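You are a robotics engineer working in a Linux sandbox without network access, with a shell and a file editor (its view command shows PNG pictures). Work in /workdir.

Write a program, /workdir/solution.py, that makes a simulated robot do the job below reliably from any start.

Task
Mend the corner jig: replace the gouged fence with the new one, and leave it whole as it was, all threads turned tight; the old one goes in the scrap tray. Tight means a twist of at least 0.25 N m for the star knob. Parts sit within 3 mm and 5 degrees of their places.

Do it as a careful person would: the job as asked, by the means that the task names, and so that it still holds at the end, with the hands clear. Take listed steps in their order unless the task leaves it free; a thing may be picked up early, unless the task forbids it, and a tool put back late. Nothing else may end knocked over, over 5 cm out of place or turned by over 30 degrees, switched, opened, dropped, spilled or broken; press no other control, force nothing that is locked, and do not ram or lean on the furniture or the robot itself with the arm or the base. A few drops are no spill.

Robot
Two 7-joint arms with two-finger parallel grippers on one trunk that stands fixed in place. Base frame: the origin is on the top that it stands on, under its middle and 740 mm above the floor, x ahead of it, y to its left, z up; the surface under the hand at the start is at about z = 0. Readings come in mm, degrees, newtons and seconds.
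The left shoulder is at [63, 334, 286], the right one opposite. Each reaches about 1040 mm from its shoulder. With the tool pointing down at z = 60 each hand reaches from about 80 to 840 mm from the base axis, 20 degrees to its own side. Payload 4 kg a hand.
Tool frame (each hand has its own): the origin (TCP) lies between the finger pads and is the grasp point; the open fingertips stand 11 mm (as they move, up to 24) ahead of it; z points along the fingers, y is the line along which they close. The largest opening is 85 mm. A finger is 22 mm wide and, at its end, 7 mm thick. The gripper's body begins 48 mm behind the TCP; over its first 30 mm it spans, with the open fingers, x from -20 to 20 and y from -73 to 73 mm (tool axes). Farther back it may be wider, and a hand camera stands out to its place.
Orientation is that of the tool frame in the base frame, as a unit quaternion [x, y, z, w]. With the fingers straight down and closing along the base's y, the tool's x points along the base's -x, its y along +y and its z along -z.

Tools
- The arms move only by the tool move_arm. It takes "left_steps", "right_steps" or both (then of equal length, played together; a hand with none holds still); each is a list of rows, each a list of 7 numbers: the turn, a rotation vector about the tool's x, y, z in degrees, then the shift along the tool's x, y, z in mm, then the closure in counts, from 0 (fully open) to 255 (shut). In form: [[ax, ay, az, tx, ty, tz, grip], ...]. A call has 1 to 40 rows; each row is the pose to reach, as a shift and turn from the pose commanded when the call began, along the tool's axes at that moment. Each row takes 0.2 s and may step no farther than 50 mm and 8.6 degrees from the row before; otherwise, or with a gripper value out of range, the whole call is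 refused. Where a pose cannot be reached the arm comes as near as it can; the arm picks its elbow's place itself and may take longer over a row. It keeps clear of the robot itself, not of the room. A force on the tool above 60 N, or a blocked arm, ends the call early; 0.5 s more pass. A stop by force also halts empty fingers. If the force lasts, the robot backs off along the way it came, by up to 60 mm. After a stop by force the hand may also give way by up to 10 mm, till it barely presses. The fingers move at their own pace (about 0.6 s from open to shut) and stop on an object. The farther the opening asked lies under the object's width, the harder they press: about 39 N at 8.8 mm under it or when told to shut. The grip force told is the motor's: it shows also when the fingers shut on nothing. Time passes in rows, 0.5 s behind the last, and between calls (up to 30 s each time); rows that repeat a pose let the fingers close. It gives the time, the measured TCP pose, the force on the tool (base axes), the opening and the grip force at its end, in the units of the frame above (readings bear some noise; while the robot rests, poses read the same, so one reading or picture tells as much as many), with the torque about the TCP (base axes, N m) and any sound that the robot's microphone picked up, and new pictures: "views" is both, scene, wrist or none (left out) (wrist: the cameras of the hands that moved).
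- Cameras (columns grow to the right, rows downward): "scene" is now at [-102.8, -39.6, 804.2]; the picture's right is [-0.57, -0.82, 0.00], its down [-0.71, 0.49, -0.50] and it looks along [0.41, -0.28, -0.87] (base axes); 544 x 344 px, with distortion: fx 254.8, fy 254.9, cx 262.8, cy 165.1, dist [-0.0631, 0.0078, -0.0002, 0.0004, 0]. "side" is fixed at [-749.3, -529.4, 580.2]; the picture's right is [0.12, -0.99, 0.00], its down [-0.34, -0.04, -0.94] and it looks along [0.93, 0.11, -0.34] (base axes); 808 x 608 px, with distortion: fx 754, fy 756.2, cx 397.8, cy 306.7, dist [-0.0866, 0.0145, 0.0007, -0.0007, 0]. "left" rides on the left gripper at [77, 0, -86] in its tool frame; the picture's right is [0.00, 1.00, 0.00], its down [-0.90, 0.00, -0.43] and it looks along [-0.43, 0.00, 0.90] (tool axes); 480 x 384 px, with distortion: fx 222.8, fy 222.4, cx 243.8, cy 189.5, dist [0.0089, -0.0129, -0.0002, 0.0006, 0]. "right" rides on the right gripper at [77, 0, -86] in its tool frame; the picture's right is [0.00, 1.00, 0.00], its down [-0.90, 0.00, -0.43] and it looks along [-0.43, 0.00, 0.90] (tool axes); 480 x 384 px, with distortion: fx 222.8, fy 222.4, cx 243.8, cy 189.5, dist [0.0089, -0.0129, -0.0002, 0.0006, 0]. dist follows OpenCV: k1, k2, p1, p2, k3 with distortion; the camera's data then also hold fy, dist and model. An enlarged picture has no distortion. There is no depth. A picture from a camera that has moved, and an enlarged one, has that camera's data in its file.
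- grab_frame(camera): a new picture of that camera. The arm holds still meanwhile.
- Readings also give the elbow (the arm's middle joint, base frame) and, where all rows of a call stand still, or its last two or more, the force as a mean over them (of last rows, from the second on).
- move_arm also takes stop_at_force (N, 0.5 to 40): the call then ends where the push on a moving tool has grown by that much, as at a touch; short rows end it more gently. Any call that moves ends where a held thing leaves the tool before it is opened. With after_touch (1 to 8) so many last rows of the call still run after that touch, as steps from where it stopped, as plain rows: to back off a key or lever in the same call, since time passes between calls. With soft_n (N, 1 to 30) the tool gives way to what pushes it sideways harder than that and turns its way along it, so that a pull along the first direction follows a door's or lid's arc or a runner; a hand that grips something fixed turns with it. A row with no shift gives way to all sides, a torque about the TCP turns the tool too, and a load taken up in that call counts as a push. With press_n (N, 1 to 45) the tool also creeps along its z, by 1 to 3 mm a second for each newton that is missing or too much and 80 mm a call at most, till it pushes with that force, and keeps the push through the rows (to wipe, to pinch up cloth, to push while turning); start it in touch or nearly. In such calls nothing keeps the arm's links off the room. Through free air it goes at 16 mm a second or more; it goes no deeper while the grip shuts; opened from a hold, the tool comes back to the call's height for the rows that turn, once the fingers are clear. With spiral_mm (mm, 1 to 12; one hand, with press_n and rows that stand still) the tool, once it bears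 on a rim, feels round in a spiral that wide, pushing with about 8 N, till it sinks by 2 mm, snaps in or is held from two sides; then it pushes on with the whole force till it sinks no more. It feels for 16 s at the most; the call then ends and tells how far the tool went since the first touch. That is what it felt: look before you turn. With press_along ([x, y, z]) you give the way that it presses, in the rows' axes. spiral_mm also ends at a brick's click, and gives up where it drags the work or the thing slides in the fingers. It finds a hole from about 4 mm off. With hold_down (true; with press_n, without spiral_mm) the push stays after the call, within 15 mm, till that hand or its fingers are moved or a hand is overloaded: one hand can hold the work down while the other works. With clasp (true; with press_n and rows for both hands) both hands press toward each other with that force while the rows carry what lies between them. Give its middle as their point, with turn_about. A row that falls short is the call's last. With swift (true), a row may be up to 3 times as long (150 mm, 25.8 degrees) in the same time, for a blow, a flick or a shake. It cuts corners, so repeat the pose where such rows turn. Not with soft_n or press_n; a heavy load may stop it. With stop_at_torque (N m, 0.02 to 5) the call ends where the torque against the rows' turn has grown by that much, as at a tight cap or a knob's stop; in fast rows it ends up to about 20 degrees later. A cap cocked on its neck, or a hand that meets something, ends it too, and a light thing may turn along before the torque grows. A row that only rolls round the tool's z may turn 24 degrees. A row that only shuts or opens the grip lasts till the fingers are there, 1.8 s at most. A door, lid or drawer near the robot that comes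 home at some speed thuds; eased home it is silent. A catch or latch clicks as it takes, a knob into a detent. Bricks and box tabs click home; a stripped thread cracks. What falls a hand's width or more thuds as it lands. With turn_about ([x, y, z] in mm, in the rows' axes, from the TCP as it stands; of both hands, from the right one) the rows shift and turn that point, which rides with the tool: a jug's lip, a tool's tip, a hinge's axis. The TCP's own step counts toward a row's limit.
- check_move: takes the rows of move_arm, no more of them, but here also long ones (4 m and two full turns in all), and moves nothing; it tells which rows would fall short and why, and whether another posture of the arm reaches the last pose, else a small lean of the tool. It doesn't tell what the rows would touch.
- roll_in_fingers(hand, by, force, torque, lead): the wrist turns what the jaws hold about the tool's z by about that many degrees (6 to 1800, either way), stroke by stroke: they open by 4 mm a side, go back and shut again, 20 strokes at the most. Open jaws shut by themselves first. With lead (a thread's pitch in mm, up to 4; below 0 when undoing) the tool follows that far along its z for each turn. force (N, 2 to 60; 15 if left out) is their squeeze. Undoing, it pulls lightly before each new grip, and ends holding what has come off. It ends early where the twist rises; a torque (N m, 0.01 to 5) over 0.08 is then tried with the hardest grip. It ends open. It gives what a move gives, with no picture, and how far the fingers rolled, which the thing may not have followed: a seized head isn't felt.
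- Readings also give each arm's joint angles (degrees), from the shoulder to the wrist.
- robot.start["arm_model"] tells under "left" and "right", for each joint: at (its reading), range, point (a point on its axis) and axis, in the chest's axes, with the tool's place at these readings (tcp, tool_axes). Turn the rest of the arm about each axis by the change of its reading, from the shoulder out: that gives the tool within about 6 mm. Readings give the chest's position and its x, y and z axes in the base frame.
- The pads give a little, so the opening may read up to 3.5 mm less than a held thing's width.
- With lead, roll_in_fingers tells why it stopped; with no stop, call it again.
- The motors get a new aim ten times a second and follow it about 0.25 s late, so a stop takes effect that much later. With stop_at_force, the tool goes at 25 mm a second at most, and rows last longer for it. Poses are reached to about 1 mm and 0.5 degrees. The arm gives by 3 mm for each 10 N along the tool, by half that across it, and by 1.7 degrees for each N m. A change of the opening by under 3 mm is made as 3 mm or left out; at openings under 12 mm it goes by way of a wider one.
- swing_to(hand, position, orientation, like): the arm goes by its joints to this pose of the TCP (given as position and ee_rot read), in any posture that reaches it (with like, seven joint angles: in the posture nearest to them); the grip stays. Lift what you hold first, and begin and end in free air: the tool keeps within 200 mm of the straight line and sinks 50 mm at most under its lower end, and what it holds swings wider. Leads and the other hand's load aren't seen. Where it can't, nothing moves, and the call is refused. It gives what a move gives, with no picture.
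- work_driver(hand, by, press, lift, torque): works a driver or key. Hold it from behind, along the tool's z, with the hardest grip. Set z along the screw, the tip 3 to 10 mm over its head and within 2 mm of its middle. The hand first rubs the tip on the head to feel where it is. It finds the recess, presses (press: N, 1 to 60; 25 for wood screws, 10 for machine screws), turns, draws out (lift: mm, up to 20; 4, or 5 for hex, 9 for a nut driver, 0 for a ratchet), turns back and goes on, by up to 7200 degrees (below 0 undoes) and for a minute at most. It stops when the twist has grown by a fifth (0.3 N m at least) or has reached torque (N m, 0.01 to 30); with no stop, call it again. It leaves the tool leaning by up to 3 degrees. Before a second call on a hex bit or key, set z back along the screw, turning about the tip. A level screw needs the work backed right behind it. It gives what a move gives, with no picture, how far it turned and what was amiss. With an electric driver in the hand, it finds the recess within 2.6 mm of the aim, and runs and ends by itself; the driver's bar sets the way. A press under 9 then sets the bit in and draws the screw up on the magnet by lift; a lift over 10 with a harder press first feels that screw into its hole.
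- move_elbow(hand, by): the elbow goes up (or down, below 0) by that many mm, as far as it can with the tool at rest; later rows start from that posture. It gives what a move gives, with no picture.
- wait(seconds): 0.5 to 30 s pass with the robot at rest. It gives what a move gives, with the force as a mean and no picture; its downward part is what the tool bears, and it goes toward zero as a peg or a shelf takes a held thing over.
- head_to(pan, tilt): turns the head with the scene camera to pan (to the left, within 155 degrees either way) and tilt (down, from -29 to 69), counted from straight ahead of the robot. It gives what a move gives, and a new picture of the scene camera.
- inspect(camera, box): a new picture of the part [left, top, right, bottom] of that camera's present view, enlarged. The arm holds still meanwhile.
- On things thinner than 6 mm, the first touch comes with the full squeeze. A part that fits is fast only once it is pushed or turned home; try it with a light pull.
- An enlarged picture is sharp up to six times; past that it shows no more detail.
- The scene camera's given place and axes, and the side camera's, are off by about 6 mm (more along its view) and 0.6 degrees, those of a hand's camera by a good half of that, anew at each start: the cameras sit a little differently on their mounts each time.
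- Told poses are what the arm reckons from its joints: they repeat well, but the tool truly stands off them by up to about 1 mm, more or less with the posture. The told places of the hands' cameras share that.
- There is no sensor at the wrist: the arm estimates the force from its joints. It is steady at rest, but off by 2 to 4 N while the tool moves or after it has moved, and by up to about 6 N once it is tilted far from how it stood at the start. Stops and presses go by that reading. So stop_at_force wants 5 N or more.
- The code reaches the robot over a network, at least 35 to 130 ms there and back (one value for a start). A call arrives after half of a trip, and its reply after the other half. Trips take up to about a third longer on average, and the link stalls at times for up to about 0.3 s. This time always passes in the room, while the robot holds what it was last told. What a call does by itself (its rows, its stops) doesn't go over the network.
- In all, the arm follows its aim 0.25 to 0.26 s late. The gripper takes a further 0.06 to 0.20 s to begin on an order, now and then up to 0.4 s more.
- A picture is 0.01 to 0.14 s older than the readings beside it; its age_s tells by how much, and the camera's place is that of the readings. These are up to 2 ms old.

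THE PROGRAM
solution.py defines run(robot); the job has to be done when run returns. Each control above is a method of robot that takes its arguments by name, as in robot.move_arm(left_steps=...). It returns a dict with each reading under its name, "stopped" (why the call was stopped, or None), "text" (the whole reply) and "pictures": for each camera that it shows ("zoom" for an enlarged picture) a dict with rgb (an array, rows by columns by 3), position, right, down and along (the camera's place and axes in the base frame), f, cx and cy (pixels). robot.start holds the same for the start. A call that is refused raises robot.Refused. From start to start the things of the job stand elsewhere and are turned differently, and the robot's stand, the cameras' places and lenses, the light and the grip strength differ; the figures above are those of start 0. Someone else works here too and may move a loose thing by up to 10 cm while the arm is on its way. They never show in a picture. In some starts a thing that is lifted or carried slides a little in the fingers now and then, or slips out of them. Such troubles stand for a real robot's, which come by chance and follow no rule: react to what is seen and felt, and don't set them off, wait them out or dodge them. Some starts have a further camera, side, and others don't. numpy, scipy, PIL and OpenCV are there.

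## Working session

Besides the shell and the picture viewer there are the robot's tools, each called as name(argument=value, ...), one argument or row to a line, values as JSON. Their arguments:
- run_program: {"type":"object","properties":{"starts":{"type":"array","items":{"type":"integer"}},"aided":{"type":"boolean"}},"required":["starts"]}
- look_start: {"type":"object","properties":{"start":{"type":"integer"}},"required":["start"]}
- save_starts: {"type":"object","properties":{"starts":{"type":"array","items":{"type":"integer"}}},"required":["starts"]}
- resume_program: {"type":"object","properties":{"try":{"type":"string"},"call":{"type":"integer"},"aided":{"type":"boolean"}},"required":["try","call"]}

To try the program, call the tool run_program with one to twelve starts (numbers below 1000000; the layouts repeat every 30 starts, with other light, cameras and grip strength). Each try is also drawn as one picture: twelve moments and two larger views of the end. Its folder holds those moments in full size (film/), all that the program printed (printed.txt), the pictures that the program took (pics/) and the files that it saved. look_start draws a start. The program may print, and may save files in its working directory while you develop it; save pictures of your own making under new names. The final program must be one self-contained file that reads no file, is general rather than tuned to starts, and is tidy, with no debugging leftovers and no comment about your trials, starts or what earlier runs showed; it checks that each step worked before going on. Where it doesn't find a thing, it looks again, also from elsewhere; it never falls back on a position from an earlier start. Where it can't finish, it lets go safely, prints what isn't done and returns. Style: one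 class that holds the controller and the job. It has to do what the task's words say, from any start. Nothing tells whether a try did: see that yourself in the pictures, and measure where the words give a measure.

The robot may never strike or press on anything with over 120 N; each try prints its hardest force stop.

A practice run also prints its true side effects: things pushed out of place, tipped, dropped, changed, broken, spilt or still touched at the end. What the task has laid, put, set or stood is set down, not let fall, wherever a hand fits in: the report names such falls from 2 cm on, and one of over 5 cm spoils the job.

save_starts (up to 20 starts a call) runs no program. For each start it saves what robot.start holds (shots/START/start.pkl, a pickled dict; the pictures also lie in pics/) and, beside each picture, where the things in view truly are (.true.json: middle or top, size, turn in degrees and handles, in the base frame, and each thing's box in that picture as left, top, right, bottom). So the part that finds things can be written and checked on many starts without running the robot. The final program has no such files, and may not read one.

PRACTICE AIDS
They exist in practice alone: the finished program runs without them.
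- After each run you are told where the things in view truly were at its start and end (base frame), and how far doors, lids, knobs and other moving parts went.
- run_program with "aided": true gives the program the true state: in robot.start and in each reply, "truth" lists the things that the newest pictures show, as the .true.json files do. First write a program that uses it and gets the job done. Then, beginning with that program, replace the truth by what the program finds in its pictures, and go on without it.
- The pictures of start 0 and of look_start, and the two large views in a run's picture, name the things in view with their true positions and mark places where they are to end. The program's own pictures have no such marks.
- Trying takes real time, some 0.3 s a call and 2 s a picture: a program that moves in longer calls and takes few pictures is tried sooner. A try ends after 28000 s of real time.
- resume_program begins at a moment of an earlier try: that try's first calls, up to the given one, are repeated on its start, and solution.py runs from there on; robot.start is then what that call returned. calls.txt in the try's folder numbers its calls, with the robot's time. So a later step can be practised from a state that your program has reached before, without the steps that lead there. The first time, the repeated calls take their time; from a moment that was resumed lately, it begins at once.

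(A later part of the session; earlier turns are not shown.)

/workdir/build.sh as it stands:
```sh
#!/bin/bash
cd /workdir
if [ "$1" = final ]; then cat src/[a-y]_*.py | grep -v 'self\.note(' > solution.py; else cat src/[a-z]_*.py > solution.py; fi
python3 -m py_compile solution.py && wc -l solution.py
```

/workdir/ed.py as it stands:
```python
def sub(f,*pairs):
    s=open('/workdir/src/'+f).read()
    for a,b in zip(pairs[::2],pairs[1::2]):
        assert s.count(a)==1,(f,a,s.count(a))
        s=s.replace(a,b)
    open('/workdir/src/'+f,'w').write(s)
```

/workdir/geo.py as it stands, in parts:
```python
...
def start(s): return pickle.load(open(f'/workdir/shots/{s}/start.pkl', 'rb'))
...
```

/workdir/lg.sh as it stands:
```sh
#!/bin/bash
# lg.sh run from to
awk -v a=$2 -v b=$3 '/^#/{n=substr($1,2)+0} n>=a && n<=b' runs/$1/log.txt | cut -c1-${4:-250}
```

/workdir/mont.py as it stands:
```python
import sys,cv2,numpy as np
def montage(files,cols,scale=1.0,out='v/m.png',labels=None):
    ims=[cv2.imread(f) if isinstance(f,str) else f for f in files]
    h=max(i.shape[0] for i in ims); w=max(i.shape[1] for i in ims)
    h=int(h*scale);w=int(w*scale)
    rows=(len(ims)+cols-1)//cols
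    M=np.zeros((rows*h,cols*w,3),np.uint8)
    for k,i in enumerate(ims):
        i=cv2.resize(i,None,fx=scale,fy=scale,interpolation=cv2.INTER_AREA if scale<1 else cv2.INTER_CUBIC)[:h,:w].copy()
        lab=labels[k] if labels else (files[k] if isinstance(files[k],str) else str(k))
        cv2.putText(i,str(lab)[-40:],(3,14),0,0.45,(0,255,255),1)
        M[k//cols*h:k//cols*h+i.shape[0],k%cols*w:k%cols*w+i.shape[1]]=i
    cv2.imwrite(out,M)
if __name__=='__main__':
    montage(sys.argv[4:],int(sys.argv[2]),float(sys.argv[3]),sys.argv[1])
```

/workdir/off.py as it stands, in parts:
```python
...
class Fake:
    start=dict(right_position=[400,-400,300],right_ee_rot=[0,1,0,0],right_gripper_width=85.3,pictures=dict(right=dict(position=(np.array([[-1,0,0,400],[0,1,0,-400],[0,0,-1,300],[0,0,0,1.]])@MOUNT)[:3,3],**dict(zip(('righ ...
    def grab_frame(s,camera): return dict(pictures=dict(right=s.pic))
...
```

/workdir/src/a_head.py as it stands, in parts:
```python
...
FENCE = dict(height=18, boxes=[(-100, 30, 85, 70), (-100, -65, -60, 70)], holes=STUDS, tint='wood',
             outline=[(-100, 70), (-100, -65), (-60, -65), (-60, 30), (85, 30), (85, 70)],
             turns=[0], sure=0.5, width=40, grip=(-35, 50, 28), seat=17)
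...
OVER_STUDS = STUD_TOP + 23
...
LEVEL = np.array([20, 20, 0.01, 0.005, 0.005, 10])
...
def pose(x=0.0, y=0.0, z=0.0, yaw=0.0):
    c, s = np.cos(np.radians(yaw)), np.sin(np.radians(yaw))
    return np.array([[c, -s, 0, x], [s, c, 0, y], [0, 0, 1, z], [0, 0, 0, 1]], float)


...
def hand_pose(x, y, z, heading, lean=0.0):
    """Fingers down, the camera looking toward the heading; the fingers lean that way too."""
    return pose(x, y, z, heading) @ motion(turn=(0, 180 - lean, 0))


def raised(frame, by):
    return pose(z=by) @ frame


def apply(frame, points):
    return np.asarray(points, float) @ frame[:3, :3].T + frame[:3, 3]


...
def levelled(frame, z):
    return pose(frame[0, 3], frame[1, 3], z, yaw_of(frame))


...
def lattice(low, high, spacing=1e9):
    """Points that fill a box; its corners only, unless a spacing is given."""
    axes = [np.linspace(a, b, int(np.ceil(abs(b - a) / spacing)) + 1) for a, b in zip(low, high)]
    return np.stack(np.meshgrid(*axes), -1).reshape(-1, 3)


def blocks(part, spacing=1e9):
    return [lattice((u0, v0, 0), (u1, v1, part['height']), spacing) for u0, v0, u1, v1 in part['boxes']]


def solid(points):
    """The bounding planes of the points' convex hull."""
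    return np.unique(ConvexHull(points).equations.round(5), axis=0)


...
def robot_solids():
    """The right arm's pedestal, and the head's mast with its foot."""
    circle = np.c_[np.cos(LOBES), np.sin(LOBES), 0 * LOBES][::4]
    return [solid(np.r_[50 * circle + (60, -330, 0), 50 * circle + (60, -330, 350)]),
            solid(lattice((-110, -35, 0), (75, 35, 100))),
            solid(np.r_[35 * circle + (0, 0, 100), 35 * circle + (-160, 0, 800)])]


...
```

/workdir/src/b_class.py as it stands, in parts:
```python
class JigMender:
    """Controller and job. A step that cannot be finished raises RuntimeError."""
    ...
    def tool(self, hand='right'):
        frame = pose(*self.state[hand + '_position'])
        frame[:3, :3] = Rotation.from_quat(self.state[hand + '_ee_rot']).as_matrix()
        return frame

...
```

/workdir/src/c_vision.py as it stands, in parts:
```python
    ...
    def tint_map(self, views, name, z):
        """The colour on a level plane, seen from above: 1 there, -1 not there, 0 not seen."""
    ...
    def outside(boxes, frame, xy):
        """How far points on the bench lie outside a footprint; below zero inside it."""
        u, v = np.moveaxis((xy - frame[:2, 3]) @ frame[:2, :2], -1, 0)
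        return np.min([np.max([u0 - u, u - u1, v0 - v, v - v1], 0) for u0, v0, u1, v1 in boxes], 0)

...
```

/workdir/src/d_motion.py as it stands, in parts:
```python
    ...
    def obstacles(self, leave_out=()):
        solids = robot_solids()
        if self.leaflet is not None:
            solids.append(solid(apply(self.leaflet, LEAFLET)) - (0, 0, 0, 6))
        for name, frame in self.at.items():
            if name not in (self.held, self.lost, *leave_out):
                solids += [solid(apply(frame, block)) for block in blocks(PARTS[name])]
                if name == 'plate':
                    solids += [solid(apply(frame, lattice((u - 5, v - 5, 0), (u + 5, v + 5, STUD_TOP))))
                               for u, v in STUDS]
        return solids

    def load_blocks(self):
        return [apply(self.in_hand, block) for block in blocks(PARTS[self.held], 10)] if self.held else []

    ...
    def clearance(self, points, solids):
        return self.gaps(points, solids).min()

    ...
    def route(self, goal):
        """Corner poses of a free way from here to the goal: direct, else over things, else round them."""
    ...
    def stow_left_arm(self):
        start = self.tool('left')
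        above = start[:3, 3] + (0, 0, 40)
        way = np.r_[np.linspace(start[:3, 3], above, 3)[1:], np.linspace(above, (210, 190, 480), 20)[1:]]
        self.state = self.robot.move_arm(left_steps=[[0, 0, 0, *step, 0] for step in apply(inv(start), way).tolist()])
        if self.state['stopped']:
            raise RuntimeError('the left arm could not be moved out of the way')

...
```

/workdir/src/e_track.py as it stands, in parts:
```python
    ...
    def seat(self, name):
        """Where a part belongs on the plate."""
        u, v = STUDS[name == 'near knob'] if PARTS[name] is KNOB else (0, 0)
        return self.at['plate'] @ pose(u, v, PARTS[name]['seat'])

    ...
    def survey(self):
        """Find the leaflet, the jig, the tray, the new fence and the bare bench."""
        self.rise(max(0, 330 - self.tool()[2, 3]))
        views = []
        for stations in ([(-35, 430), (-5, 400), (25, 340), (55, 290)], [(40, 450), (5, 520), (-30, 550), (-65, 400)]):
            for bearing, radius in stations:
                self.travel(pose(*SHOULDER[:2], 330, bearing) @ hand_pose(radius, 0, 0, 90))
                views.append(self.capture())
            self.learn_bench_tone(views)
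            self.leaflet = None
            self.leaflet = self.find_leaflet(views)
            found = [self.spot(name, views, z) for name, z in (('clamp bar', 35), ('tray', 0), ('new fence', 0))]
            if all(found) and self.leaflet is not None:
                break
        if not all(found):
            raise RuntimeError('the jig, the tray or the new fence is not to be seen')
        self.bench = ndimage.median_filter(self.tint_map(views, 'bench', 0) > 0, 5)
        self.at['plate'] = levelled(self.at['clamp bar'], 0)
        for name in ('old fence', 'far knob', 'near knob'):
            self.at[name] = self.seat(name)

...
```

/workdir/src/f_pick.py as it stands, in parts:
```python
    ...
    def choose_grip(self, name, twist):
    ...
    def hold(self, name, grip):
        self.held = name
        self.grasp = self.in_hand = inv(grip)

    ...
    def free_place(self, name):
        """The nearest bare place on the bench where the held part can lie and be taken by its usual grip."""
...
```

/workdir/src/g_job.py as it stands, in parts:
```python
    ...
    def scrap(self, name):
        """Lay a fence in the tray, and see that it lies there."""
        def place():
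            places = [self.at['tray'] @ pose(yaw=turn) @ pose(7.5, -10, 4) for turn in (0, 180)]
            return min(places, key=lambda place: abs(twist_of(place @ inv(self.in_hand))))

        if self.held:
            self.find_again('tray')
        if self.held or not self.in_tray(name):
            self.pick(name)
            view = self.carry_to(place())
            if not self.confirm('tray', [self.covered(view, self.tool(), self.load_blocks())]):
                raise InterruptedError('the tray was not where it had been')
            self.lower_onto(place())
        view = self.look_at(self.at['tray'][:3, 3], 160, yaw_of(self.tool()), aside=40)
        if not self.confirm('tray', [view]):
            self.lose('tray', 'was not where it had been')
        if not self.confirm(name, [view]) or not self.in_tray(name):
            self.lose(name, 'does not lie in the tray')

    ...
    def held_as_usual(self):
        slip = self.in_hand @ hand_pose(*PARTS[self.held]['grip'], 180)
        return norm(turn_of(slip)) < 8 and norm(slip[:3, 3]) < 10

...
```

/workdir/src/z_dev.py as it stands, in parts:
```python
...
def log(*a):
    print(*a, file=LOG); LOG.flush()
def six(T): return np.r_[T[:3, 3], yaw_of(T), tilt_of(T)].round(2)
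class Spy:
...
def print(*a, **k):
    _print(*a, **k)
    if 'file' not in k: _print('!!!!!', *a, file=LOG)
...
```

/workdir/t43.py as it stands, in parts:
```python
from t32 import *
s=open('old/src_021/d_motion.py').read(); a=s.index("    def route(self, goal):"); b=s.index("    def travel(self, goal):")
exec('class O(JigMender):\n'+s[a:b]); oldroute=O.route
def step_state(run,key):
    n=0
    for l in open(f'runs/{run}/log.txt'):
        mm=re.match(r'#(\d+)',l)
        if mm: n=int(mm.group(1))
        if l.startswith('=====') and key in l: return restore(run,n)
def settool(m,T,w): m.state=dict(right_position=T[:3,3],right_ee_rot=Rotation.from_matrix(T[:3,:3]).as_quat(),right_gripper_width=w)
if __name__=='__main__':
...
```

View /workdir/v/m.png

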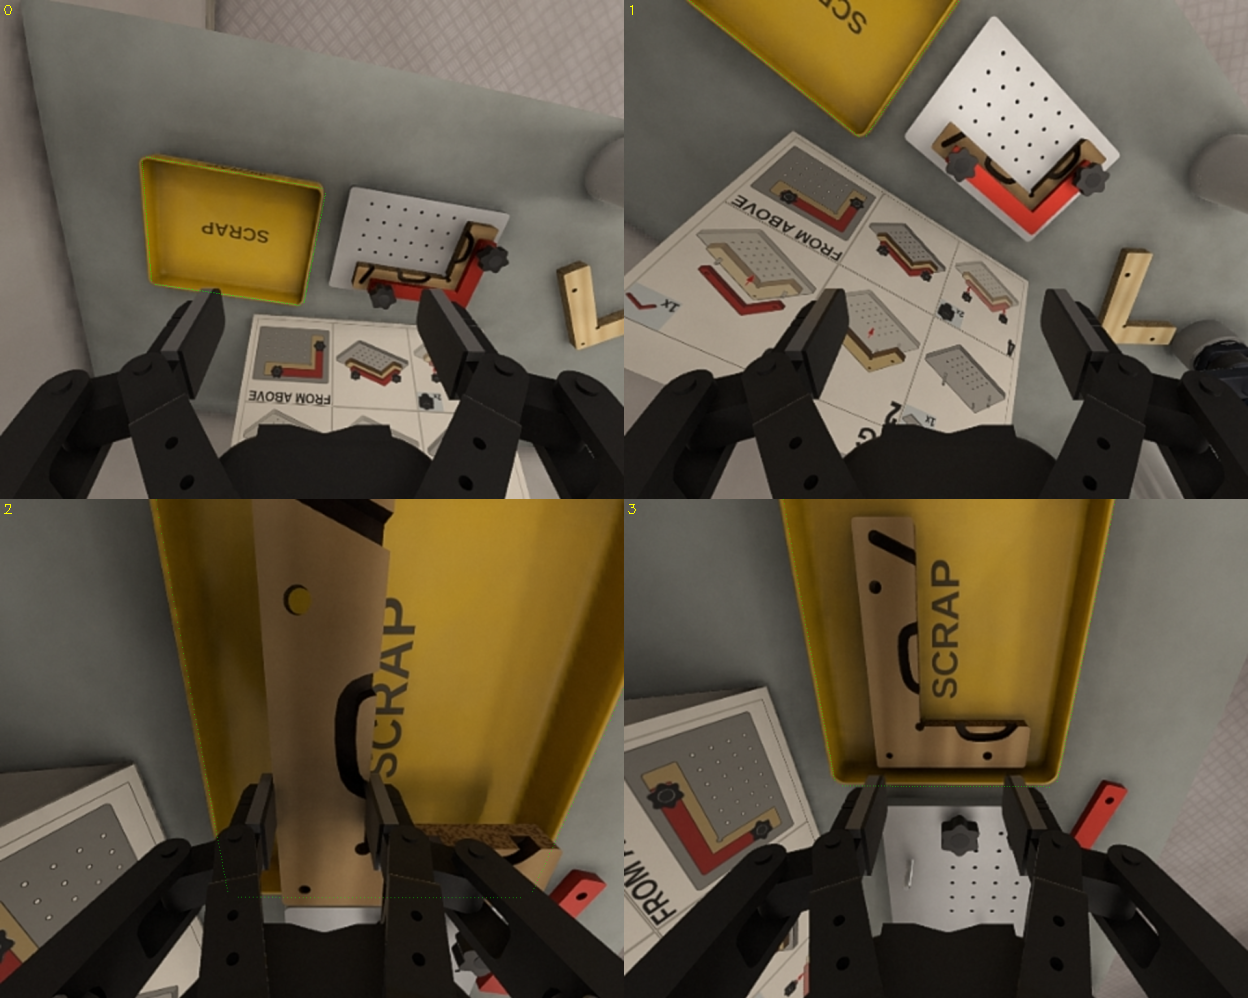

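View /workdir/v/n.png

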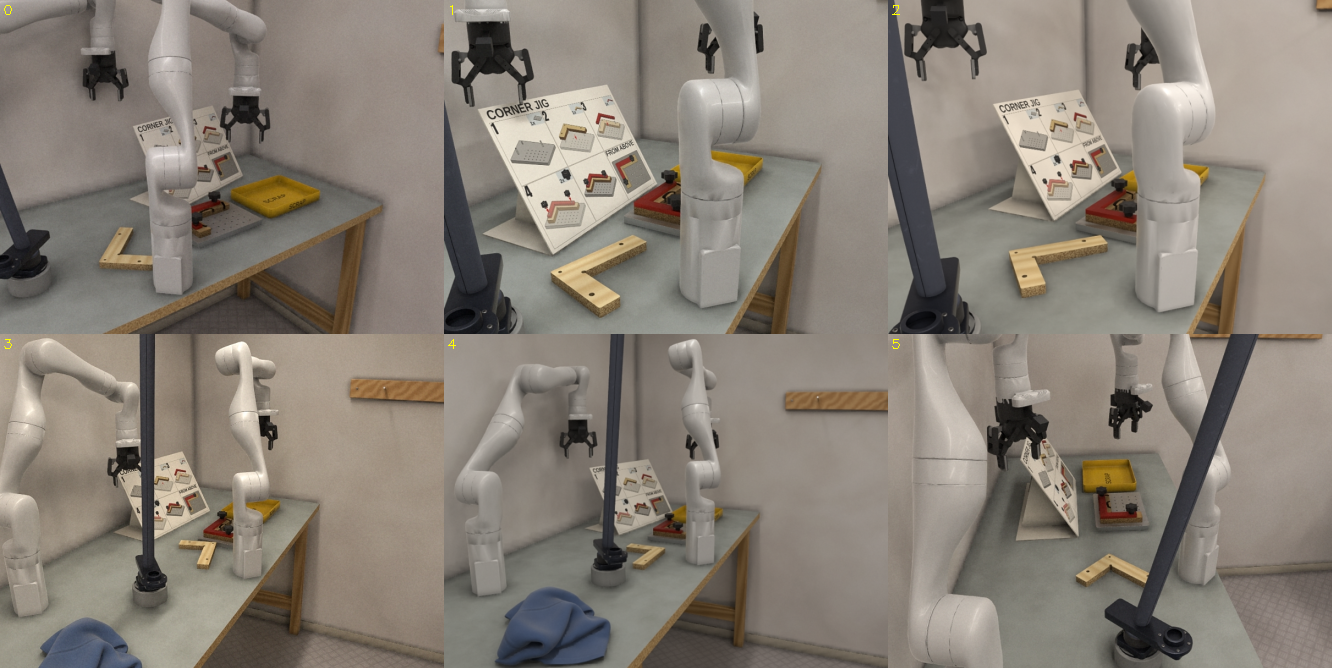

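```bash
cd /workdir && ./lg.sh 022_start36 350 400 200 | cut -c1-185 | grep -v "TRUTH \(new\|clamp\|jig l\|scrap\|gouged\)"
```

```text
#350 t541 move 3x [ -0.    0.3   0.1  28.9 -34.   10.1   0. ]  -> [ 380.5 -401.5  114.5] h135.2 l0.3 F [-0.8, 1.5, 0.7] w 84.8 J [ -6  20   9 124 -26] 
#351 grab_frame
   confirm near knob centre [ 434.48 -456.36   31.  ] [14.8  0. ] share 0.96 
#352 t543 move 5x [  0.1   0.3   0.4  77.1   0.9  30.1 106. ]  -> [ 434.2 -457.3   83.7] h134.7 l0.3 F [-0.3, 1.6, -0.6] w 50.1 J [-13  30   8 115 -19] 
#353 t544 move 1x [  0.   0.   0.   0.   0.   0. 106.]  -> [ 434.1 -457.1   83.9] h134.7 l0.4 F [-0.3, 1.6, -0.6] w 50.1 J [-13  30   8 115 -19] 
#354 grab_frame
   confirm near knob centre [ 435.07 -456.97   31.  ] [15.07  0.  ] share 0.88 
#355 t546 move 2x [ -0.2  -0.3  -0.1  -0.4  -0.7  29.9 106. ] {'stop_at_force': 10} -> [ 434.4 -456.4   53.8] h134.8 l0.3 F [-0.2, 0.9, -0.3] w 50.1 J [-13  34   8 116 -19] 
#356 t547 move 1x [  0.   0.   0.   0.   0.   0. 255.]  -> [ 434.4 -456.5   54.8] h134.8 l0.3 F [-0.2, 0.9, -0.4] w 34.5 J [-13  34   8 116 -19] 
#357 t548 move 2x [  0.   -0.   -0.    0.1   0.1 -27.  255. ] {'stop_at_force': 14} -> [ 434.3 -456.    81.1] h134.8 l0.3 F [-1.1, 1.1, -2.5] w 34.5 J [-12  31   9 114 -20] 
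      TRUTH star knob [(390.0, -502.0, 31.0, 16.0, 0), (434.0, -456.0, 57.0, 15.0, 0)]
#358 t553 move 20x [   0.3    0.4 -117.9 -126.    14.3  -31.1  255. ]  -> [ 335.6 -376.7  112. ] h-107.2 l0.2 F [0.4, 0.4, -0.4] w 34.5 J [-30  18 -24 132  68] 
      TRUTH star knob [(390.0, -502.0, 31.0, 16.0, 0), (336.0, -377.0, 88.0, 133.0, 0)]
#359 t556 move 12x [  0.2  -0.1 -62.4   9.8 -64.1  -0.1 255. ]  -> [ 277.2 -348.3  112.1] h-44.8 l0.1 F [0.6, 0.6, -0.3] w 34.5 J [-42  14 -43 142 116] 
      TRUTH star knob [(390.0, -502.0, 31.0, 16.0, 0), (278.0, -349.0, 88.0, -165.0, 0)]
#360 t557 move 1x [ -0.1   0.    0.1  -0.1   0.1  15.1 255. ] {'stop_at_force': 7} -> [ 276.5 -347.6   97. ] h-44.8 l0.1 F [0.0, 0.7, 1.4] w 34.5 J [-37  17 -39 143 111] 
      TRUTH star knob [(390.0, -502.0, 31.0, 16.0, 0), (277.0, -348.0, 73.0, -165.0, 0)]
#361 t559 move 4x [ -0.1   0.    0.1  -1.1   0.    0.  255. ]  -> [ 278.1 -349.2   96.8] h-45.2 l0.5 F [-0.3, 0.9, 0.1] w 34.5 J [-39  18 -40 143 112] 
      TRUTH star knob [(390.0, -502.0, 31.0, 16.0, 0), (279.0, -349.0, 73.0, -165.0, 0)]
#362 t560 move 4x [  0.2  -0.1  -0.2   0.6   0.   -0.1 255. ]  -> [ 277.6 -349.    97.1] h-45.2 l0.4 F [0.2, 2.1, 0.7] w 34.5 J [-38  17 -39 143 111] 
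#363 t561 move 4x [  0.1   0.1  -0.1   0.2   0.1   0.  255. ]  -> [ 277.8 -348.9   96.9] h-45.0 l0.2 F [-0.1, 1.6, 0.8] w 34.5 J [-37  18 -39 143 111] 
#364 t563 move 4x [ -0.1   0.   -0.    0.2   0.   -0.  255. ]  -> [ 277.7 -347.9   97.3] h-45.2 l0.3 F [0.7, 1.5, 0.1] w 34.5 J [-38  18 -40 143 112] 
      TRUTH star knob [(390.0, -502.0, 31.0, 16.0, 0), (278.0, -348.0, 73.0, -165.0, 0)]
#365 t564 move 4x [  0.   -0.1  -0.1  -0.   -0.1   0.1 255. ]  -> [ 277.3 -348.2   97.1] h-44.9 l0.3 F [0.9, 0.4, 0.1] w 34.5 J [-38  18 -40 143 112] 
      TRUTH star knob [(390.0, -502.0, 31.0, 16.0, 0), (278.0, -349.0, 73.0, -165.0, 0)]
#366 t568 move 15x [  0.   0.   0.   0.   0.   0. 255.] {'press_n': 6} -> [ 277.  -348.3   91.5] h-44.9 l0.1 F [-0.9, 0.1, 7.9] w 34.8 J [-36  18 -38 144 109] 
      TRUTH star knob [(390.0, -502.0, 31.0, 16.0, 0), (277.0, -349.0, 66.0, -165.0, 4)]
      TRUTH jig plate [(360.0, -389.0, 26.0, -45.0, 0)]
#367 t571 move 15x [  0.   0.   0.   0.   0.   0. 255.] {'press_n': 6} -> [ 277.  -348.2   91.5] h-44.9 l0.1 F [-1.0, 0.2, 8.1] w 34.8 J [-36  18 -38 144 109] 
#368 t577 move 13x [  0.   0. 180.   0.   0.  -0. 255.] {'press_n': 6} -> [ 275.8 -349.3   91.1] h135.3 l0.3 F [-3.4, -0.4, 5.5] w 34.8 J [  6  14  14 145 -29] 
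      TRUTH star knob [(390.0, -502.0, 31.0, 16.0, 0), (276.0, -349.0, 66.0, 15.0, 3)]
#369 t578 move 3x [  0.    0.    0.    0.    0.   -5.2 255. ]  -> [ 277.2 -348.6   95. ] h135.5 l0.1 F [-0.7, 0.5, -1.2] w 34.8 J [  7  13  14 145 -29] 
      TRUTH star knob [(390.0, -502.0, 31.0, 16.0, 0), (278.0, -348.0, 70.0, 15.0, 4)]
#370 t579 move 2x [  0.   0.  -0.   0.  -0. -23. 255.]  -> [ 277.5 -348.3  118.6] h135.5 l0.1 F [0.8, 1.5, -2.3] w 34.8 J [  9   8  16 142 -33] 
      TRUTH star knob [(390.0, -502.0, 31.0, 16.0, 0), (278.0, -348.0, 94.0, 16.0, 4)]
#371 t582 move 14x [ -0.   -0.1   0.4 188.  -33.6  38.  255. ]  -> [ 434.9 -457.3   80.4] h135.0 l0.1 F [-0.9, 0.4, 0.2] w 34.8 J [ -9  31  14 115 -14] 
      TRUTH star knob [(390.0, -502.0, 31.0, 16.0, 0), (435.0, -457.0, 56.0, 15.0, 4)]
#372 grab_frame
      TRUTH star knob [(390.0, -502.0, 31.0, 16.0, 0), (436.0, -457.0, 56.0, 15.0, 4)]
   grip near knob centre [ 435.22 -456.99   54.42] [15.08  1.9 ] share 0.96 [  0.76  -0.35   2.99 -60.11   2.  ]
#373 t583 move 1x [ -0.1   1.8  -0.1  -1.   -1.1  -0.  255. ]  -> [ 435.2 -455.5   80.9] h135.1 l1.5 F [-0.9, 0.0, -0.2] w 34.8 J [ -7  30  15 116 -15] 
      TRUTH star knob [(390.0, -502.0, 31.0, 16.0, 0), (436.0, -456.0, 56.0, 15.0, 5)]
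#374 t585 move 2x [  0.2   0.4   0.   -0.7   0.2  29.7 255. ] {'stop_at_force': 7} -> [ 434.8 -455.9   56.4] h135.1 l2.1 F [-0.5, 0.7, 0.4] w 34.8 J [ -8  33  14 118 -14] stopped in row
      TRUTH star knob [(390.0, -502.0, 31.0, 16.0, 0), (436.0, -456.0, 32.0, 15.0, 5)]
#375 t586 move 1x [  0.   0.   0.   0.   0.   0. 109.]  -> [ 434.8 -455.9   56.3] h135.1 l2.1 F [-0.2, 0.8, 0.0] w 48.8 J [ -8  33  14 118 -14] 
      TRUTH star knob [(390.0, -502.0, 31.0, 16.0, 0), (437.0, -457.0, 31.0, 15.0, 0)]
#376 t587 move 2x [ -0.   -0.   -0.    1.3  -0.  -35.  109. ]  -> [ 434.6 -456.1   92. ] h135.1 l2.1 F [0.6, 1.6, -2.0] w 48.8 J [ -7  29  16 116 -15] 
!!!!! the near knob did not take to its thread; trying again
#377 t589 move 6x [  -0.    -2.1   -0.  -105.2   34.7  -36.9  109. ]  -> [ 334.2 -405.3  124.5] h135.0 l0.3 F [0.5, 1.0, -1.2] w 48.8 J [ -1  15  17 132 -20] 
#378 grab_frame
#379 t590 move 1x [0. 0. 0. 0. 0. 0. 0.]  -> [ 334.5 -405.4  124.4] h135.0 l0.3 F [0.5, 1.0, -1.2] w 85.2 J [ -1  15  17 132 -20] 
#380 t591 move 3x [ -0.2  -0.2  -0.4  29.9 -34.7  10.6   0. ]  -> [ 380.5 -401.   113.4] h135.5 l0.3 F [-1.0, 0.2, 0.1] w 85.2 J [  0  21  16 125 -22] 
#381 grab_frame
   confirm near knob centre [ 436.17 -456.98   31.  ] [14.56  0.  ] share 0.94 
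#382 t593 move 5x [  0.3   0.    0.9  79.    0.8  29.4 106. ]  -> [ 435.4 -458.1   83.8] h134.6 l0.4 F [-0.1, 2.8, 0.3] w 49.1 J [ -9  31  14 114 -14] 
#383 t594 move 1x [  0.   0.   0.   0.   0.   0. 106.]  -> [ 435.3 -457.9   84. ] h134.6 l0.4 F [-0.2, 2.8, 0.2] w 49.1 J [ -9  31  14 114 -14] 
#384 grab_frame
   confirm near knob centre [ 437.36 -457.56   31.  ] [74.56  0.  ] share 0.88 
#385 t596 move 2x [ -0.3   0.2   0.1   0.1  -1.1  30.  106. ] {'stop_at_force': 10} -> [ 436.8 -457.2   53.7] h134.5 l0.1 F [-0.4, 1.3, 0.1] w 49.1 J [ -9  35  13 115 -13] 
#386 t597 move 4x [  0.    0.1  -0.1  -0.6   0.3  -0.3 106. ]  -> [ 436.4 -457.    54.4] h134.5 l0.1 F [0.0, 1.2, -1.0] w 49.1 J [ -9  34  13 115 -13] 
#387 t599 move 1x [  0.   0.   0.   0.   0.   0. 255.]  -> [ 436.4 -457.    54.4] h134.5 l0.1 F [0.1, 1.3, -0.8] w 34.5 J [ -9  34  13 115 -13] 
#388 t601 move 2x [ -0.  -0.   0.   0.   0. -27. 255.] {'stop_at_force': 14} -> [ 436.2 -456.3   81.4] h134.5 l0.1 F [0.4, 0.0, -2.3] w 34.5 J [ -8  31  15 114 -14] 
      TRUTH star knob [(390.0, -502.0, 31.0, 16.0, 0), (436.0, -456.0, 58.0, 15.0, 0)]
#389 t605 move 20x [   0.1    0.1 -116.2 -131.9   17.6  -30.7  255. ]  -> [ 330.5 -374.5  111.6] h-109.2 l0.0 F [0.6, 0.9, 0.1] w 34.5 J [-24  17 -17 133  70] 
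      TRUTH star knob [(390.0, -502.0, 31.0, 16.0, 0), (331.0, -375.0, 88.0, 131.0, 0)]
#390 t608 move 11x [ -0.   -0.  -54.6   6.6 -59.3  -0.4 255. ]  -> [ 277.3 -349.1  111.9] h-54.6 l0.3 F [0.1, 0.7, -0.4] w 34.5 J [-34  13 -33 142 114] 
      TRUTH star knob [(390.0, -502.0, 31.0, 16.0, 0), (278.0, -350.0, 88.0, -175.0, 0)]
#391 t609 move 1x [  0.2   0.3  -0.    0.7  -0.4  14.9 255. ] {'stop_at_force': 7} -> [ 276.2 -349.2   97. ] h-54.5 l0.3 F [-0.5, 0.6, 0.9] w 34.5 J [-31  16 -30 143 110] 
      TRUTH star knob [(390.0, -502.0, 31.0, 16.0, 0), (277.0, -349.0, 73.0, -174.0, 0)]
#392 t611 move 4x [  0.1  -0.3   0.1   0.1   0.6   0.  255. ]  -> [ 277.  -348.6   96.7] h-54.8 l0.3 F [-0.3, 1.1, 0.1] w 34.5 J [-30  16 -30 143 109] 
      TRUTH star knob [(390.0, -502.0, 31.0, 16.0, 0), (277.0, -349.0, 73.0, -175.0, 0)]
#393 t614 move 15x [  0.   0.   0.   0.   0.   0. 255.] {'press_n': 6} -> [ 276.7 -348.2   89.5] h-54.8 l0.3 F [-1.2, 1.4, 3.9] w 34.8 J [-28  17 -28 144 106] 
      TRUTH star knob [(390.0, -502.0, 31.0, 16.0, 0), (277.0, -349.0, 65.0, -175.0, 0)]
      TRUTH jig plate [(361.0, -389.0, 26.0, -45.0, 0)]
#394 t618 move 15x [  0.   0.   0.   0.   0.   0. 255.] {'press_n': 6} -> [ 276.7 -348.2   89.4] h-54.8 l0.3 F [-1.6, 1.2, 7.5] w 34.5 J [-28  17 -28 144 106] 
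#395 t623 move 13x [  0.   0. 180.   0.   0.  -0. 255.] {'press_n': 6} -> [ 276.7 -348.6   88.9] h125.1 l0.1 F [-0.5, -0.2, 6.2] w 34.8 J [ 13  15  22 145 -32] 
      TRUTH star knob [(390.0, -502.0, 31.0, 16.0, 0), (277.0, -349.0, 65.0, 5.0, 0)]
#396 t624 move 3x [  0.    0.    0.    0.    0.   -5.2 255. ]  -> [ 276.7 -348.5   88.9] h125.2 l0.1 F [1.8, -0.2, -8.8] w 34.8 J [  2  14   8 145 -43] 
      TRUTH star knob [(390.0, -501.0, 31.0, 16.0, 0), (277.0, -349.0, 65.0, 5.0, 0)]
#397 t625 move 1x [  0.   0.   0.   0.   0.   3. 255.]  -> [ 276.7 -348.5   88.9] h125.2 l0.1 F [-0.1, -0.8, 1.1] w 34.8 J [  2  15   8 145 -43] 
      TRUTH star knob [(390.0, -501.0, 31.0, 16.0, 0), (277.0, -348.0, 65.0, 6.0, 0)]
#398 t626 move 1x [  0.   0.   0.   0.   0.   0. 106.]  -> [ 276.7 -348.4   88.9] h125.2 l0.1 F [0.0, 0.7, 1.0] w 49.7 J [  2  15   8 145 -43] 
#399 t629 move 13x [  -0.   -0. -180.    0.    0.    2.  106.]  -> [ 277.  -348.1   87.4] h-54.4 l0.1 F [-0.2, 1.3, -0.5] w 49.7 J [-44  23 -50 144  85] 
#400 t631 move 1x [  0.   0.   0.   0.   0.   0. 255.]  -> [ 276.6 -348.3   87.5] h-54.5 l0.2 F [0.1, 1.4, -0.3] w 34.5 J [-44  23 -50 144  85] 
```

```bash
cd /workdir && cat exp.sh; cat > e10.py <<'EOF'
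def run(robot):
    spy = Spy(robot); m = JigMender(spy); spy.m = m
    log('left', robot.start['left_position'], robot.start['left_joint angles'])
    r = robot.head_to(pan=40, tilt=-5)
    cv2.imwrite('up.png', np.uint8(r['pictures']['scene']['rgb'])[..., ::-1])
EOF
./exp.sh e10.py
```

```text
#!/bin/bash
cd /workdir; cat src/[a-z]_*.py $1 > solution.py; python3 -m py_compile solution.py
```

run_program(
  starts=[1,3,8,13,17,22],
  aided=true,
)

```text
start 1: the program crashed; ended at 0 s after 1 calls; force stops 0; side effects: none; picture: runs/023_start1/film.png
truly, at the start (base frame, mm): new fence middle [138.0, -199.0, 9.0], turned -60.0 degrees; clamp bar middle [356.0, -367.0, 40.0], turned -45.0 degrees; star knob middle [434.0, -379.0, 59.0], turned -45.0 degrees; star knob middle [278.0, -347.0, 59.0], turned -45.0 degrees; gouged fence middle [358.0, -381.0, 26.0], turned -45.0 degrees; scrap tray top [573.0, -572.0, 4.0], turned -45.0 degrees; jig leaflet middle [450.0, -163.0, 133.0], turned -43.0 degrees; jig plate middle [361.0, -388.0, 26.0], turned -45.0 degrees; scrap tray middle [573.0, -572.0, 18.0], turned -45.0 degrees
truly, at the end (base frame, mm): new fence middle [138.0, -199.0, 9.0], turned -60.0 degrees; clamp bar middle [356.0, -367.0, 40.0], turned -45.0 degrees; star knob middle [434.0, -379.0, 59.0], turned -45.0 degrees; star knob middle [278.0, -347.0, 59.0], turned -45.0 degrees; gouged fence middle [358.0, -381.0, 26.0], turned -45.0 degrees; scrap tray top [573.0, -572.0, 4.0], turned -45.0 degrees; jig leaflet middle [450.0, -163.0, 133.0], turned -43.0 degrees; jig plate middle [361.0, -388.0, 26.0], turned -45.0 degrees; scrap tray middle [573.0, -572.0, 18.0], turned -45.0 degrees
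Traceback (most recent call last):
  File "solution.py", line 1300, in run
    r = robot.head_to(pan=40, tilt=-5)
Refused: no such method

start 3: the program crashed; ended at 0 s after 1 calls; force stops 0; side effects: none; picture: runs/023_start3/film.png
truly, at the start (base frame, mm): new fence middle [199.0, -126.0, 9.0], turned -30.0 degrees; clamp bar middle [356.0, -367.0, 40.0], turned -45.0 degrees; star knob middle [434.0, -379.0, 59.0], turned -45.0 degrees; star knob middle [278.0, -347.0, 59.0], turned -45.0 degrees; gouged fence middle [358.0, -381.0, 26.0], turned -45.0 degrees; scrap tray top [573.0, -572.0, 4.0], turned -45.0 degrees; jig plate middle [361.0, -388.0, 26.0], turned -45.0 degrees; scrap tray middle [573.0, -572.0, 18.0], turned -45.0 degrees; jig leaflet middle [600.0, -244.0, 133.0], turned -48.0 degrees
truly, at the end (base frame, mm): new fence middle [199.0, -126.0, 9.0], turned -30.0 degrees; clamp bar middle [356.0, -367.0, 40.0], turned -45.0 degrees; star knob middle [434.0, -379.0, 59.0], turned -45.0 degrees; star knob middle [278.0, -347.0, 59.0], turned -45.0 degrees; gouged fence middle [358.0, -381.0, 26.0], turned -45.0 degrees; scrap tray top [573.0, -572.0, 4.0], turned -45.0 degrees; jig plate middle [361.0, -388.0, 26.0], turned -45.0 degrees; scrap tray middle [573.0, -572.0, 18.0], turned -45.0 degrees; jig leaflet middle [600.0, -244.0, 133.0], turned -48.0 degrees
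Traceback (most recent call last):
  File "solution.py", line 1300, in run
    r = robot.head_to(pan=40, tilt=-5)
Refused: no such method

start 8: the program ran to its end; ended at 2 s after 1 calls; force stops 0; side effects: none; picture: runs/023_start8/film.png
truly, at the start (base frame, mm): new fence middle [260.0, -311.0, 9.0], turned -119.0 degrees; clamp bar middle [427.0, -437.0, 40.0], turned -45.0 degrees; star knob middle [505.0, -450.0, 59.0], turned -45.0 degrees; star knob middle [349.0, -418.0, 59.0], turned -45.0 degrees; gouged fence middle [428.0, -452.0, 26.0], turned -45.0 degrees; scrap tray top [644.0, -643.0, 4.0], turned -45.0 degrees; jig plate middle [432.0, -459.0, 26.0], turned -45.0 degrees; jig leaflet middle [561.0, -191.0, 133.0], turned -53.0 degrees; scrap tray middle [644.0, -643.0, 18.0], turned -45.0 degrees
truly, at the end (base frame, mm): new fence middle [260.0, -311.0, 9.0], turned -119.0 degrees; clamp bar middle [427.0, -437.0, 40.0], turned -45.0 degrees; star knob middle [505.0, -450.0, 59.0], turned -45.0 degrees; star knob middle [349.0, -418.0, 59.0], turned -45.0 degrees; gouged fence middle [428.0, -452.0, 26.0], turned -45.0 degrees; scrap tray top [644.0, -643.0, 4.0], turned -45.0 degrees; jig plate middle [432.0, -459.0, 26.0], turned -45.0 degrees; jig leaflet middle [561.0, -191.0, 133.0], turned -53.0 degrees; scrap tray middle [644.0, -643.0, 18.0], turned -45.0 degrees

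start 13: the program ran to its end; ended at 2 s after 1 calls; force stops 0; side effects: none; picture: runs/023_start13/film.png
truly, at the start (base frame, mm): new fence middle [189.0, -164.0, 9.0], turned 180.0 degrees; clamp bar middle [427.0, -437.0, 40.0], turned -45.0 degrees; star knob middle [505.0, -450.0, 59.0], turned -45.0 degrees; star knob middle [349.0, -418.0, 59.0], turned -45.0 degrees; gouged fence middle [429.0, -452.0, 26.0], turned -45.0 degrees; scrap tray top [644.0, -643.0, 4.0], turned -45.0 degrees; jig plate middle [432.0, -459.0, 26.0], turned -45.0 degrees; jig leaflet middle [642.0, -329.0, 133.0], turned -44.0 degrees; scrap tray middle [644.0, -643.0, 18.0], turned -45.0 degrees
truly, at the end (base frame, mm): new fence middle [189.0, -164.0, 9.0], turned 180.0 degrees; clamp bar middle [427.0, -437.0, 40.0], turned -45.0 degrees; star knob middle [505.0, -450.0, 59.0], turned -45.0 degrees; star knob middle [349.0, -418.0, 59.0], turned -45.0 degrees; gouged fence middle [429.0, -452.0, 26.0], turned -45.0 degrees; scrap tray top [644.0, -643.0, 4.0], turned -45.0 degrees; jig plate middle [432.0, -459.0, 26.0], turned -45.0 degrees; jig leaflet middle [642.0, -329.0, 133.0], turned -44.0 degrees; scrap tray middle [644.0, -643.0, 18.0], turned -45.0 degrees

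start 17: the program ran to its end; ended at 2 s after 1 calls; force stops 0; side effects: none; picture: runs/023_start17/film.png
truly, at the start (base frame, mm): new fence middle [207.0, -58.0, 9.0], turned 15.0 degrees; clamp bar middle [356.0, -367.0, 40.0], turned -45.0 degrees; star knob middle [434.0, -379.0, 59.0], turned -45.0 degrees; star knob middle [278.0, -347.0, 59.0], turned -45.0 degrees; gouged fence middle [358.0, -381.0, 26.0], turned -45.0 degrees; scrap tray top [573.0, -572.0, 4.0], turned -45.0 degrees; scrap tray middle [573.0, -572.0, 18.0], turned -45.0 degrees; jig leaflet middle [618.0, -227.0, 133.0], turned -36.0 degrees; jig plate middle [361.0, -388.0, 26.0], turned -45.0 degrees
truly, at the end (base frame, mm): new fence middle [207.0, -58.0, 9.0], turned 15.0 degrees; clamp bar middle [356.0, -367.0, 40.0], turned -45.0 degrees; star knob middle [434.0, -379.0, 59.0], turned -45.0 degrees; star knob middle [278.0, -347.0, 59.0], turned -45.0 degrees; gouged fence middle [358.0, -381.0, 26.0], turned -45.0 degrees; scrap tray top [573.0, -572.0, 4.0], turned -45.0 degrees; scrap tray middle [573.0, -572.0, 18.0], turned -45.0 degrees; jig leaflet middle [618.0, -227.0, 133.0], turned -36.0 degrees; jig plate middle [361.0, -388.0, 26.0], turned -45.0 degrees

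start 22: the program ran to its end; ended at 2 s after 1 calls; force stops 0; side effects: none; picture: runs/023_start22/film.png
truly, at the start (base frame, mm): new fence middle [241.0, -137.0, 9.0], turned -57.0 degrees; clamp bar middle [427.0, -437.0, 40.0], turned -45.0 degrees; star knob middle [505.0, -450.0, 59.0], turned -45.0 degrees; star knob middle [349.0, -418.0, 59.0], turned -45.0 degrees; gouged fence middle [428.0, -452.0, 26.0], turned -45.0 degrees; scrap tray top [644.0, -643.0, 4.0], turned -45.0 degrees; jig plate middle [432.0, -459.0, 26.0], turned -45.0 degrees; scrap tray middle [644.0, -643.0, 18.0], turned -45.0 degrees; jig leaflet middle [682.0, -348.0, 133.0], turned -52.0 degrees
truly, at the end (base frame, mm): new fence middle [241.0, -137.0, 9.0], turned -57.0 degrees; clamp bar middle [427.0, -437.0, 40.0], turned -45.0 degrees; star knob middle [505.0, -450.0, 59.0], turned -45.0 degrees; star knob middle [349.0, -418.0, 59.0], turned -45.0 degrees; gouged fence middle [428.0, -452.0, 26.0], turned -45.0 degrees; scrap tray top [644.0, -643.0, 4.0], turned -45.0 degrees; jig plate middle [432.0, -459.0, 26.0], turned -45.0 degrees; scrap tray middle [644.0, -643.0, 18.0], turned -45.0 degrees; jig leaflet middle [682.0, -348.0, 133.0], turned -52.0 degrees
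```

```bash
cd /workdir && ./build.sh; head -qn1 runs/023_*/log.txt; python3 -c "
from mont import montage
import cv2,glob
montage([cv2.imread(f) for f in sorted(glob.glob('runs/023_*/up.png'))],2,0.9,'v/n.png')"
```

```text
1296 solution.py
left [376.4, -10.6, 276.1] [49.2, 22.7, 3.3, 83.7, -1.3, 73.7, 134.2]
left [375.0, -30.6, 338.2] [55.1, 23.1, 10.3, 71.7, -4.0, 85.6, 134.7]
left [542.2, -37.1, 317.8] [35.4, 44.6, -5.6, 38.0, 4.0, 97.4, 141.2]
left [543.8, -1.3, 318.5] [30.8, 40.8, -9.3, 45.5, 6.1, 94.0, 142.6]
left [373.6, -43.1, 270.1] [48.8, 26.1, -1.5, 79.5, 0.7, 74.5, 129.6]
left [542.9, -22.4, 310.4] [33.8, 42.9, -6.2, 42.8, 4.2, 94.6, 142.0]
```

View /workdir/v/n.png

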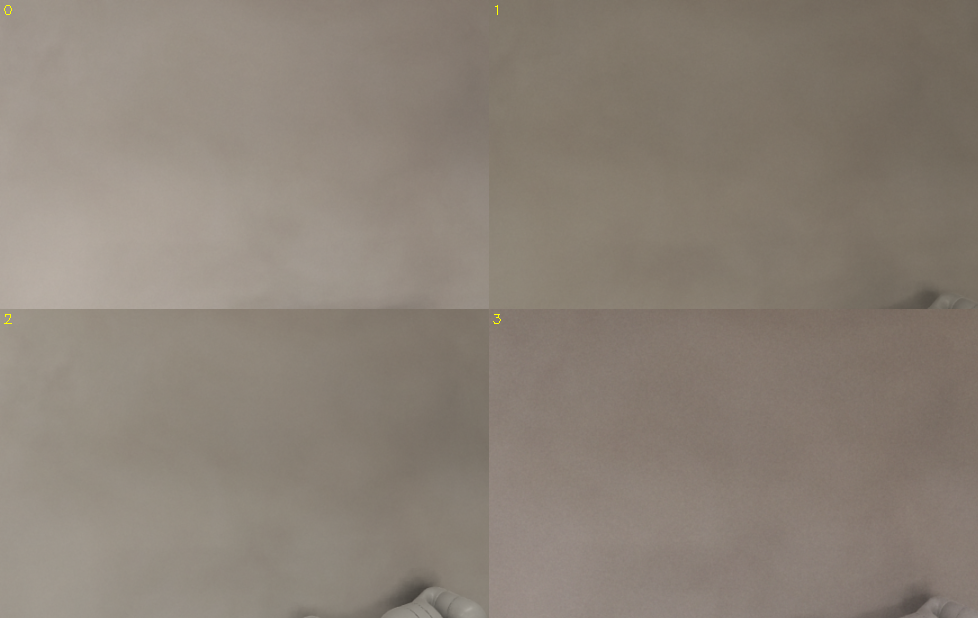

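```bash
cd /workdir && python3 - <<'EOF'
from ed import sub
sub('d_motion.py','(210, 190, 480), 20)','(190, 230, 610), 24)',
'''        solids = robot_solids()
''','''        solids = robot_solids() + [solid(apply(self.tool('left'), lattice((-90, -115, -400), (140, 115, 50))))]
''')
sub('g_job.py','''self.load_blocks())]):
                raise InterruptedError('the tray was''','''self.load_blocks())], LEVEL / 10):
                raise InterruptedError('the tray was''')
EOF
sed -i "s/start=dict(right_position/start=dict(left_position=[190,230,610],left_ee_rot=[0,1,0,0],right_position/; s/m.state=dict(right_position/m.state=dict(Fake.start,right_position/" off.py; sed -i "s/m.state=dict(right_position/m.state=dict(Fake.start,right_position/" t43.py
for d in runs/01[3-8]_* runs/02[12]_*; do [ -f $d/log.txt ] && grep -q "has been moved\|not where it had" $d/log.txt && { echo $d; awk '/TRUTH new fence/{ if ($0 ~ /, 9.0,/) print $4,$5,$7 } /===== put back/{exit}' $d/log.txt | uniq | head -6 | tr '\n' ' '; echo; }; done
```

```text
runs/017_start0
[(188.0, -196.0, 3.0, 
runs/017_start1
[(138.0, -199.0, -60.0, 
runs/017_start13
[(189.0, -164.0, 180.0, [(189.0, -165.0, 180.0, [(129.0, -74.0, -155.0, [(130.0, -75.0, -155.0, 
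runs/017_start4
[(184.0, -208.0, -146.0, 
runs/017_start6
[(166.0, -113.0, -154.0, 
runs/017_start7
[(194.0, -172.0, -66.0, 
runs/017_start8
[(260.0, -311.0, -119.0, 
runs/017_start9
[(188.0, -246.0, 144.0, 
runs/018_start1
[(138.0, -199.0, -60.0, [(139.0, -198.0, -60.0, [(132.0, 22.0, -70.0, [(131.0, 22.0, -70.0, 
runs/018_start16
[(199.0, -142.0, 152.0, [(183.0, -97.0, 161.0, [(180.0, -84.0, 166.0, [(173.0, -49.0, 174.0, [(172.0, -50.0, 174.0, 
runs/021_start13
[(189.0, -164.0, 180.0, [(252.0, -173.0, -178.0, [(260.0, -173.0, -178.0, [(260.0, -174.0, -178.0, [(318.0, -153.0, -120.0, [(319.0, -154.0, -120.0, 
runs/022_start36
[(166.0, -113.0, -154.0, [(87.0, -80.0, -160.0, [(164.0, 75.0, -160.0, [(164.0, 76.0, -160.0, 
```

```bash
cd /workdir && python3 - <<'EOF'
from ed import sub
sub('e_track.py','''        self.bench = ndimage.median_filter(self.tint_map(views, 'bench', 0) > 0, 5)
''','''        under_fence = self.outside(FENCE['boxes'], self.at['new fence'], self.map_xy) < 20
        self.bench = ndimage.median_filter((self.tint_map(views, 'bench', 0) > 0) | under_fence, 5)
''')
EOF
cat > t45.py <<'EOF'
from t43 import *
seed=int(sys.argv[1]); rng=np.random.default_rng(seed); N=int(sys.argv[2])
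runs={}
for d in sorted(glob.glob('runs/018_*')+glob.glob('runs/02[12]_*')): runs[int(d.split('start')[1])%30]=d[5:]
def go(m,T,w,log):
    a=m.tool()
    for k in range(3):
        try: way=m.route(T); break
        except InterruptedError:
            log.append('noway')
    else: raise RuntimeError('no way')
    settool(m,T,w); return max(x[2,3] for x in way)
for lay,run in sorted(runs.items())[seed%2::2]:
  for k in range(N):
    m=step_state(run,'fit the new'); m.lost=None; name='new fence'; F0=m.at[name]
    m.bench=ndimage.median_filter(m.bench|(m.outside(FENCE['boxes'],F0,m.map_xy)<20),5)
    settool(m,m.at['tray']@hand_pose(-30,0,160,180),85.3); m.opening=85.3
    solids=m.obstacles(leave_out=[name]); c=np.array([-7.5,2.5,0]); body=np.concatenate(blocks(FENCE,8))
    for _ in range(200):
        r=rng.uniform(40,100) if k else 0; a=rng.uniform(0,7)
        F=pose(r*np.cos(a),r*np.sin(a))@F0@pose(*c,rng.uniform(-30,30) if k else 0)@pose(*-c)
        if m.clearance(apply(F,body),solids)>4 or not k: break
    m.at[name]=F; log=[]; t=time.time()
    try:
        for n in range(3):
            grip=m.choose_grip(name,0); G=m.at[name]@grip
            go(m,raised(G,60),55,log); m.opening=55; go(m,raised(G,30),55,log); settool(m,raised(G,44),40); m.hold(name,grip); m.opening=0
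            if m.held_as_usual(): break
            P=m.free_place(name); z=go(m,raised(P@grip,44),40,log); log.append(f'relay {P[:2,3]} z{z:.0f}')
            m.held=None; m.at[name]=P@pose(*rng.normal(0,1,2),0,rng.normal(0,.5)); m.opening=85.3; settool(m,m.tool(),85.3)
        z=go(m,levelled(m.seat(name),OVER_STUDS)@grip,40,log); log.append(f'z{z:.0f}')
        ok='ok' if m.held_as_usual() else 'LOOP'
    except RuntimeError as e: ok=f'FAIL {e}'
    print(run,k,six(F@pose(*c))[[0,1,3]].round(),ok,log,f'{time.time()-t:.0f}s',flush=True)
EOF
(OMP_NUM_THREADS=1 timeout 3000 python3 t45.py 0 10 > v/mc0.txt 2>&1 &) ; (OMP_NUM_THREADS=1 timeout 3000 python3 t45.py 1 10 > v/mc1.txt 2>&1 &); sleep 560; cat v/mc0.txt v/mc1.txt | wc -l; cat v/mc0.txt v/mc1.txt | grep -v " ok \['z[12]..'\]" | grep -E "FAIL|LOOP|noway|z[34]..'|Error" | cut -c1-170
```

```text
228
```

```bash
cd /workdir; pgrep -af t45 ; cat v/mc0.txt v/mc1.txt | wc -l; cat v/mc0.txt v/mc1.txt | grep -E "FAIL|LOOP|noway|z[34]..'|Error" | cut -c1-170; echo; cat v/mc0.txt v/mc1.txt | grep -c relay; head -12 v/mc0.txt | cut -c1-150
```

```text
300

185
018_start0 0 [ 187. -196.    4.] ok ['relay [ 210. -178.] z74', 'z103'] 3s
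018_start0 1 [ 276. -186.   10.] ok ['z178'] 1s
018_start0 2 [ 276. -194.   25.] ok ['relay [ 288. -190.] z72', 'z178'] 2s
018_start0 3 [ 251. -183.  -19.] ok ['z133'] 1s
018_start0 4 [ 236. -155.   32.] ok ['relay [ 246. -154.] z72', 'z178'] 3s
018_start0 5 [ 224. -145.   17.] ok ['z178'] 1s
018_start0 6 [ 147. -137.    3.] ok ['relay [ 156. -130.] z72', 'z153'] 4s
018_start0 7 [ 140. -138.    9.] ok ['relay [ 150. -136.] z74', 'z133'] 4s
018_start0 8 [ 272. -159.   -6.] ok ['z178'] 2s
018_start0 9 [ 238. -177.   -2.] ok ['z133'] 1s
022_start32 0 [187. -44. 139.] ok ['z103'] 0s
022_start32 1 [201.  36. 165.] ok ['z134'] 4s
```

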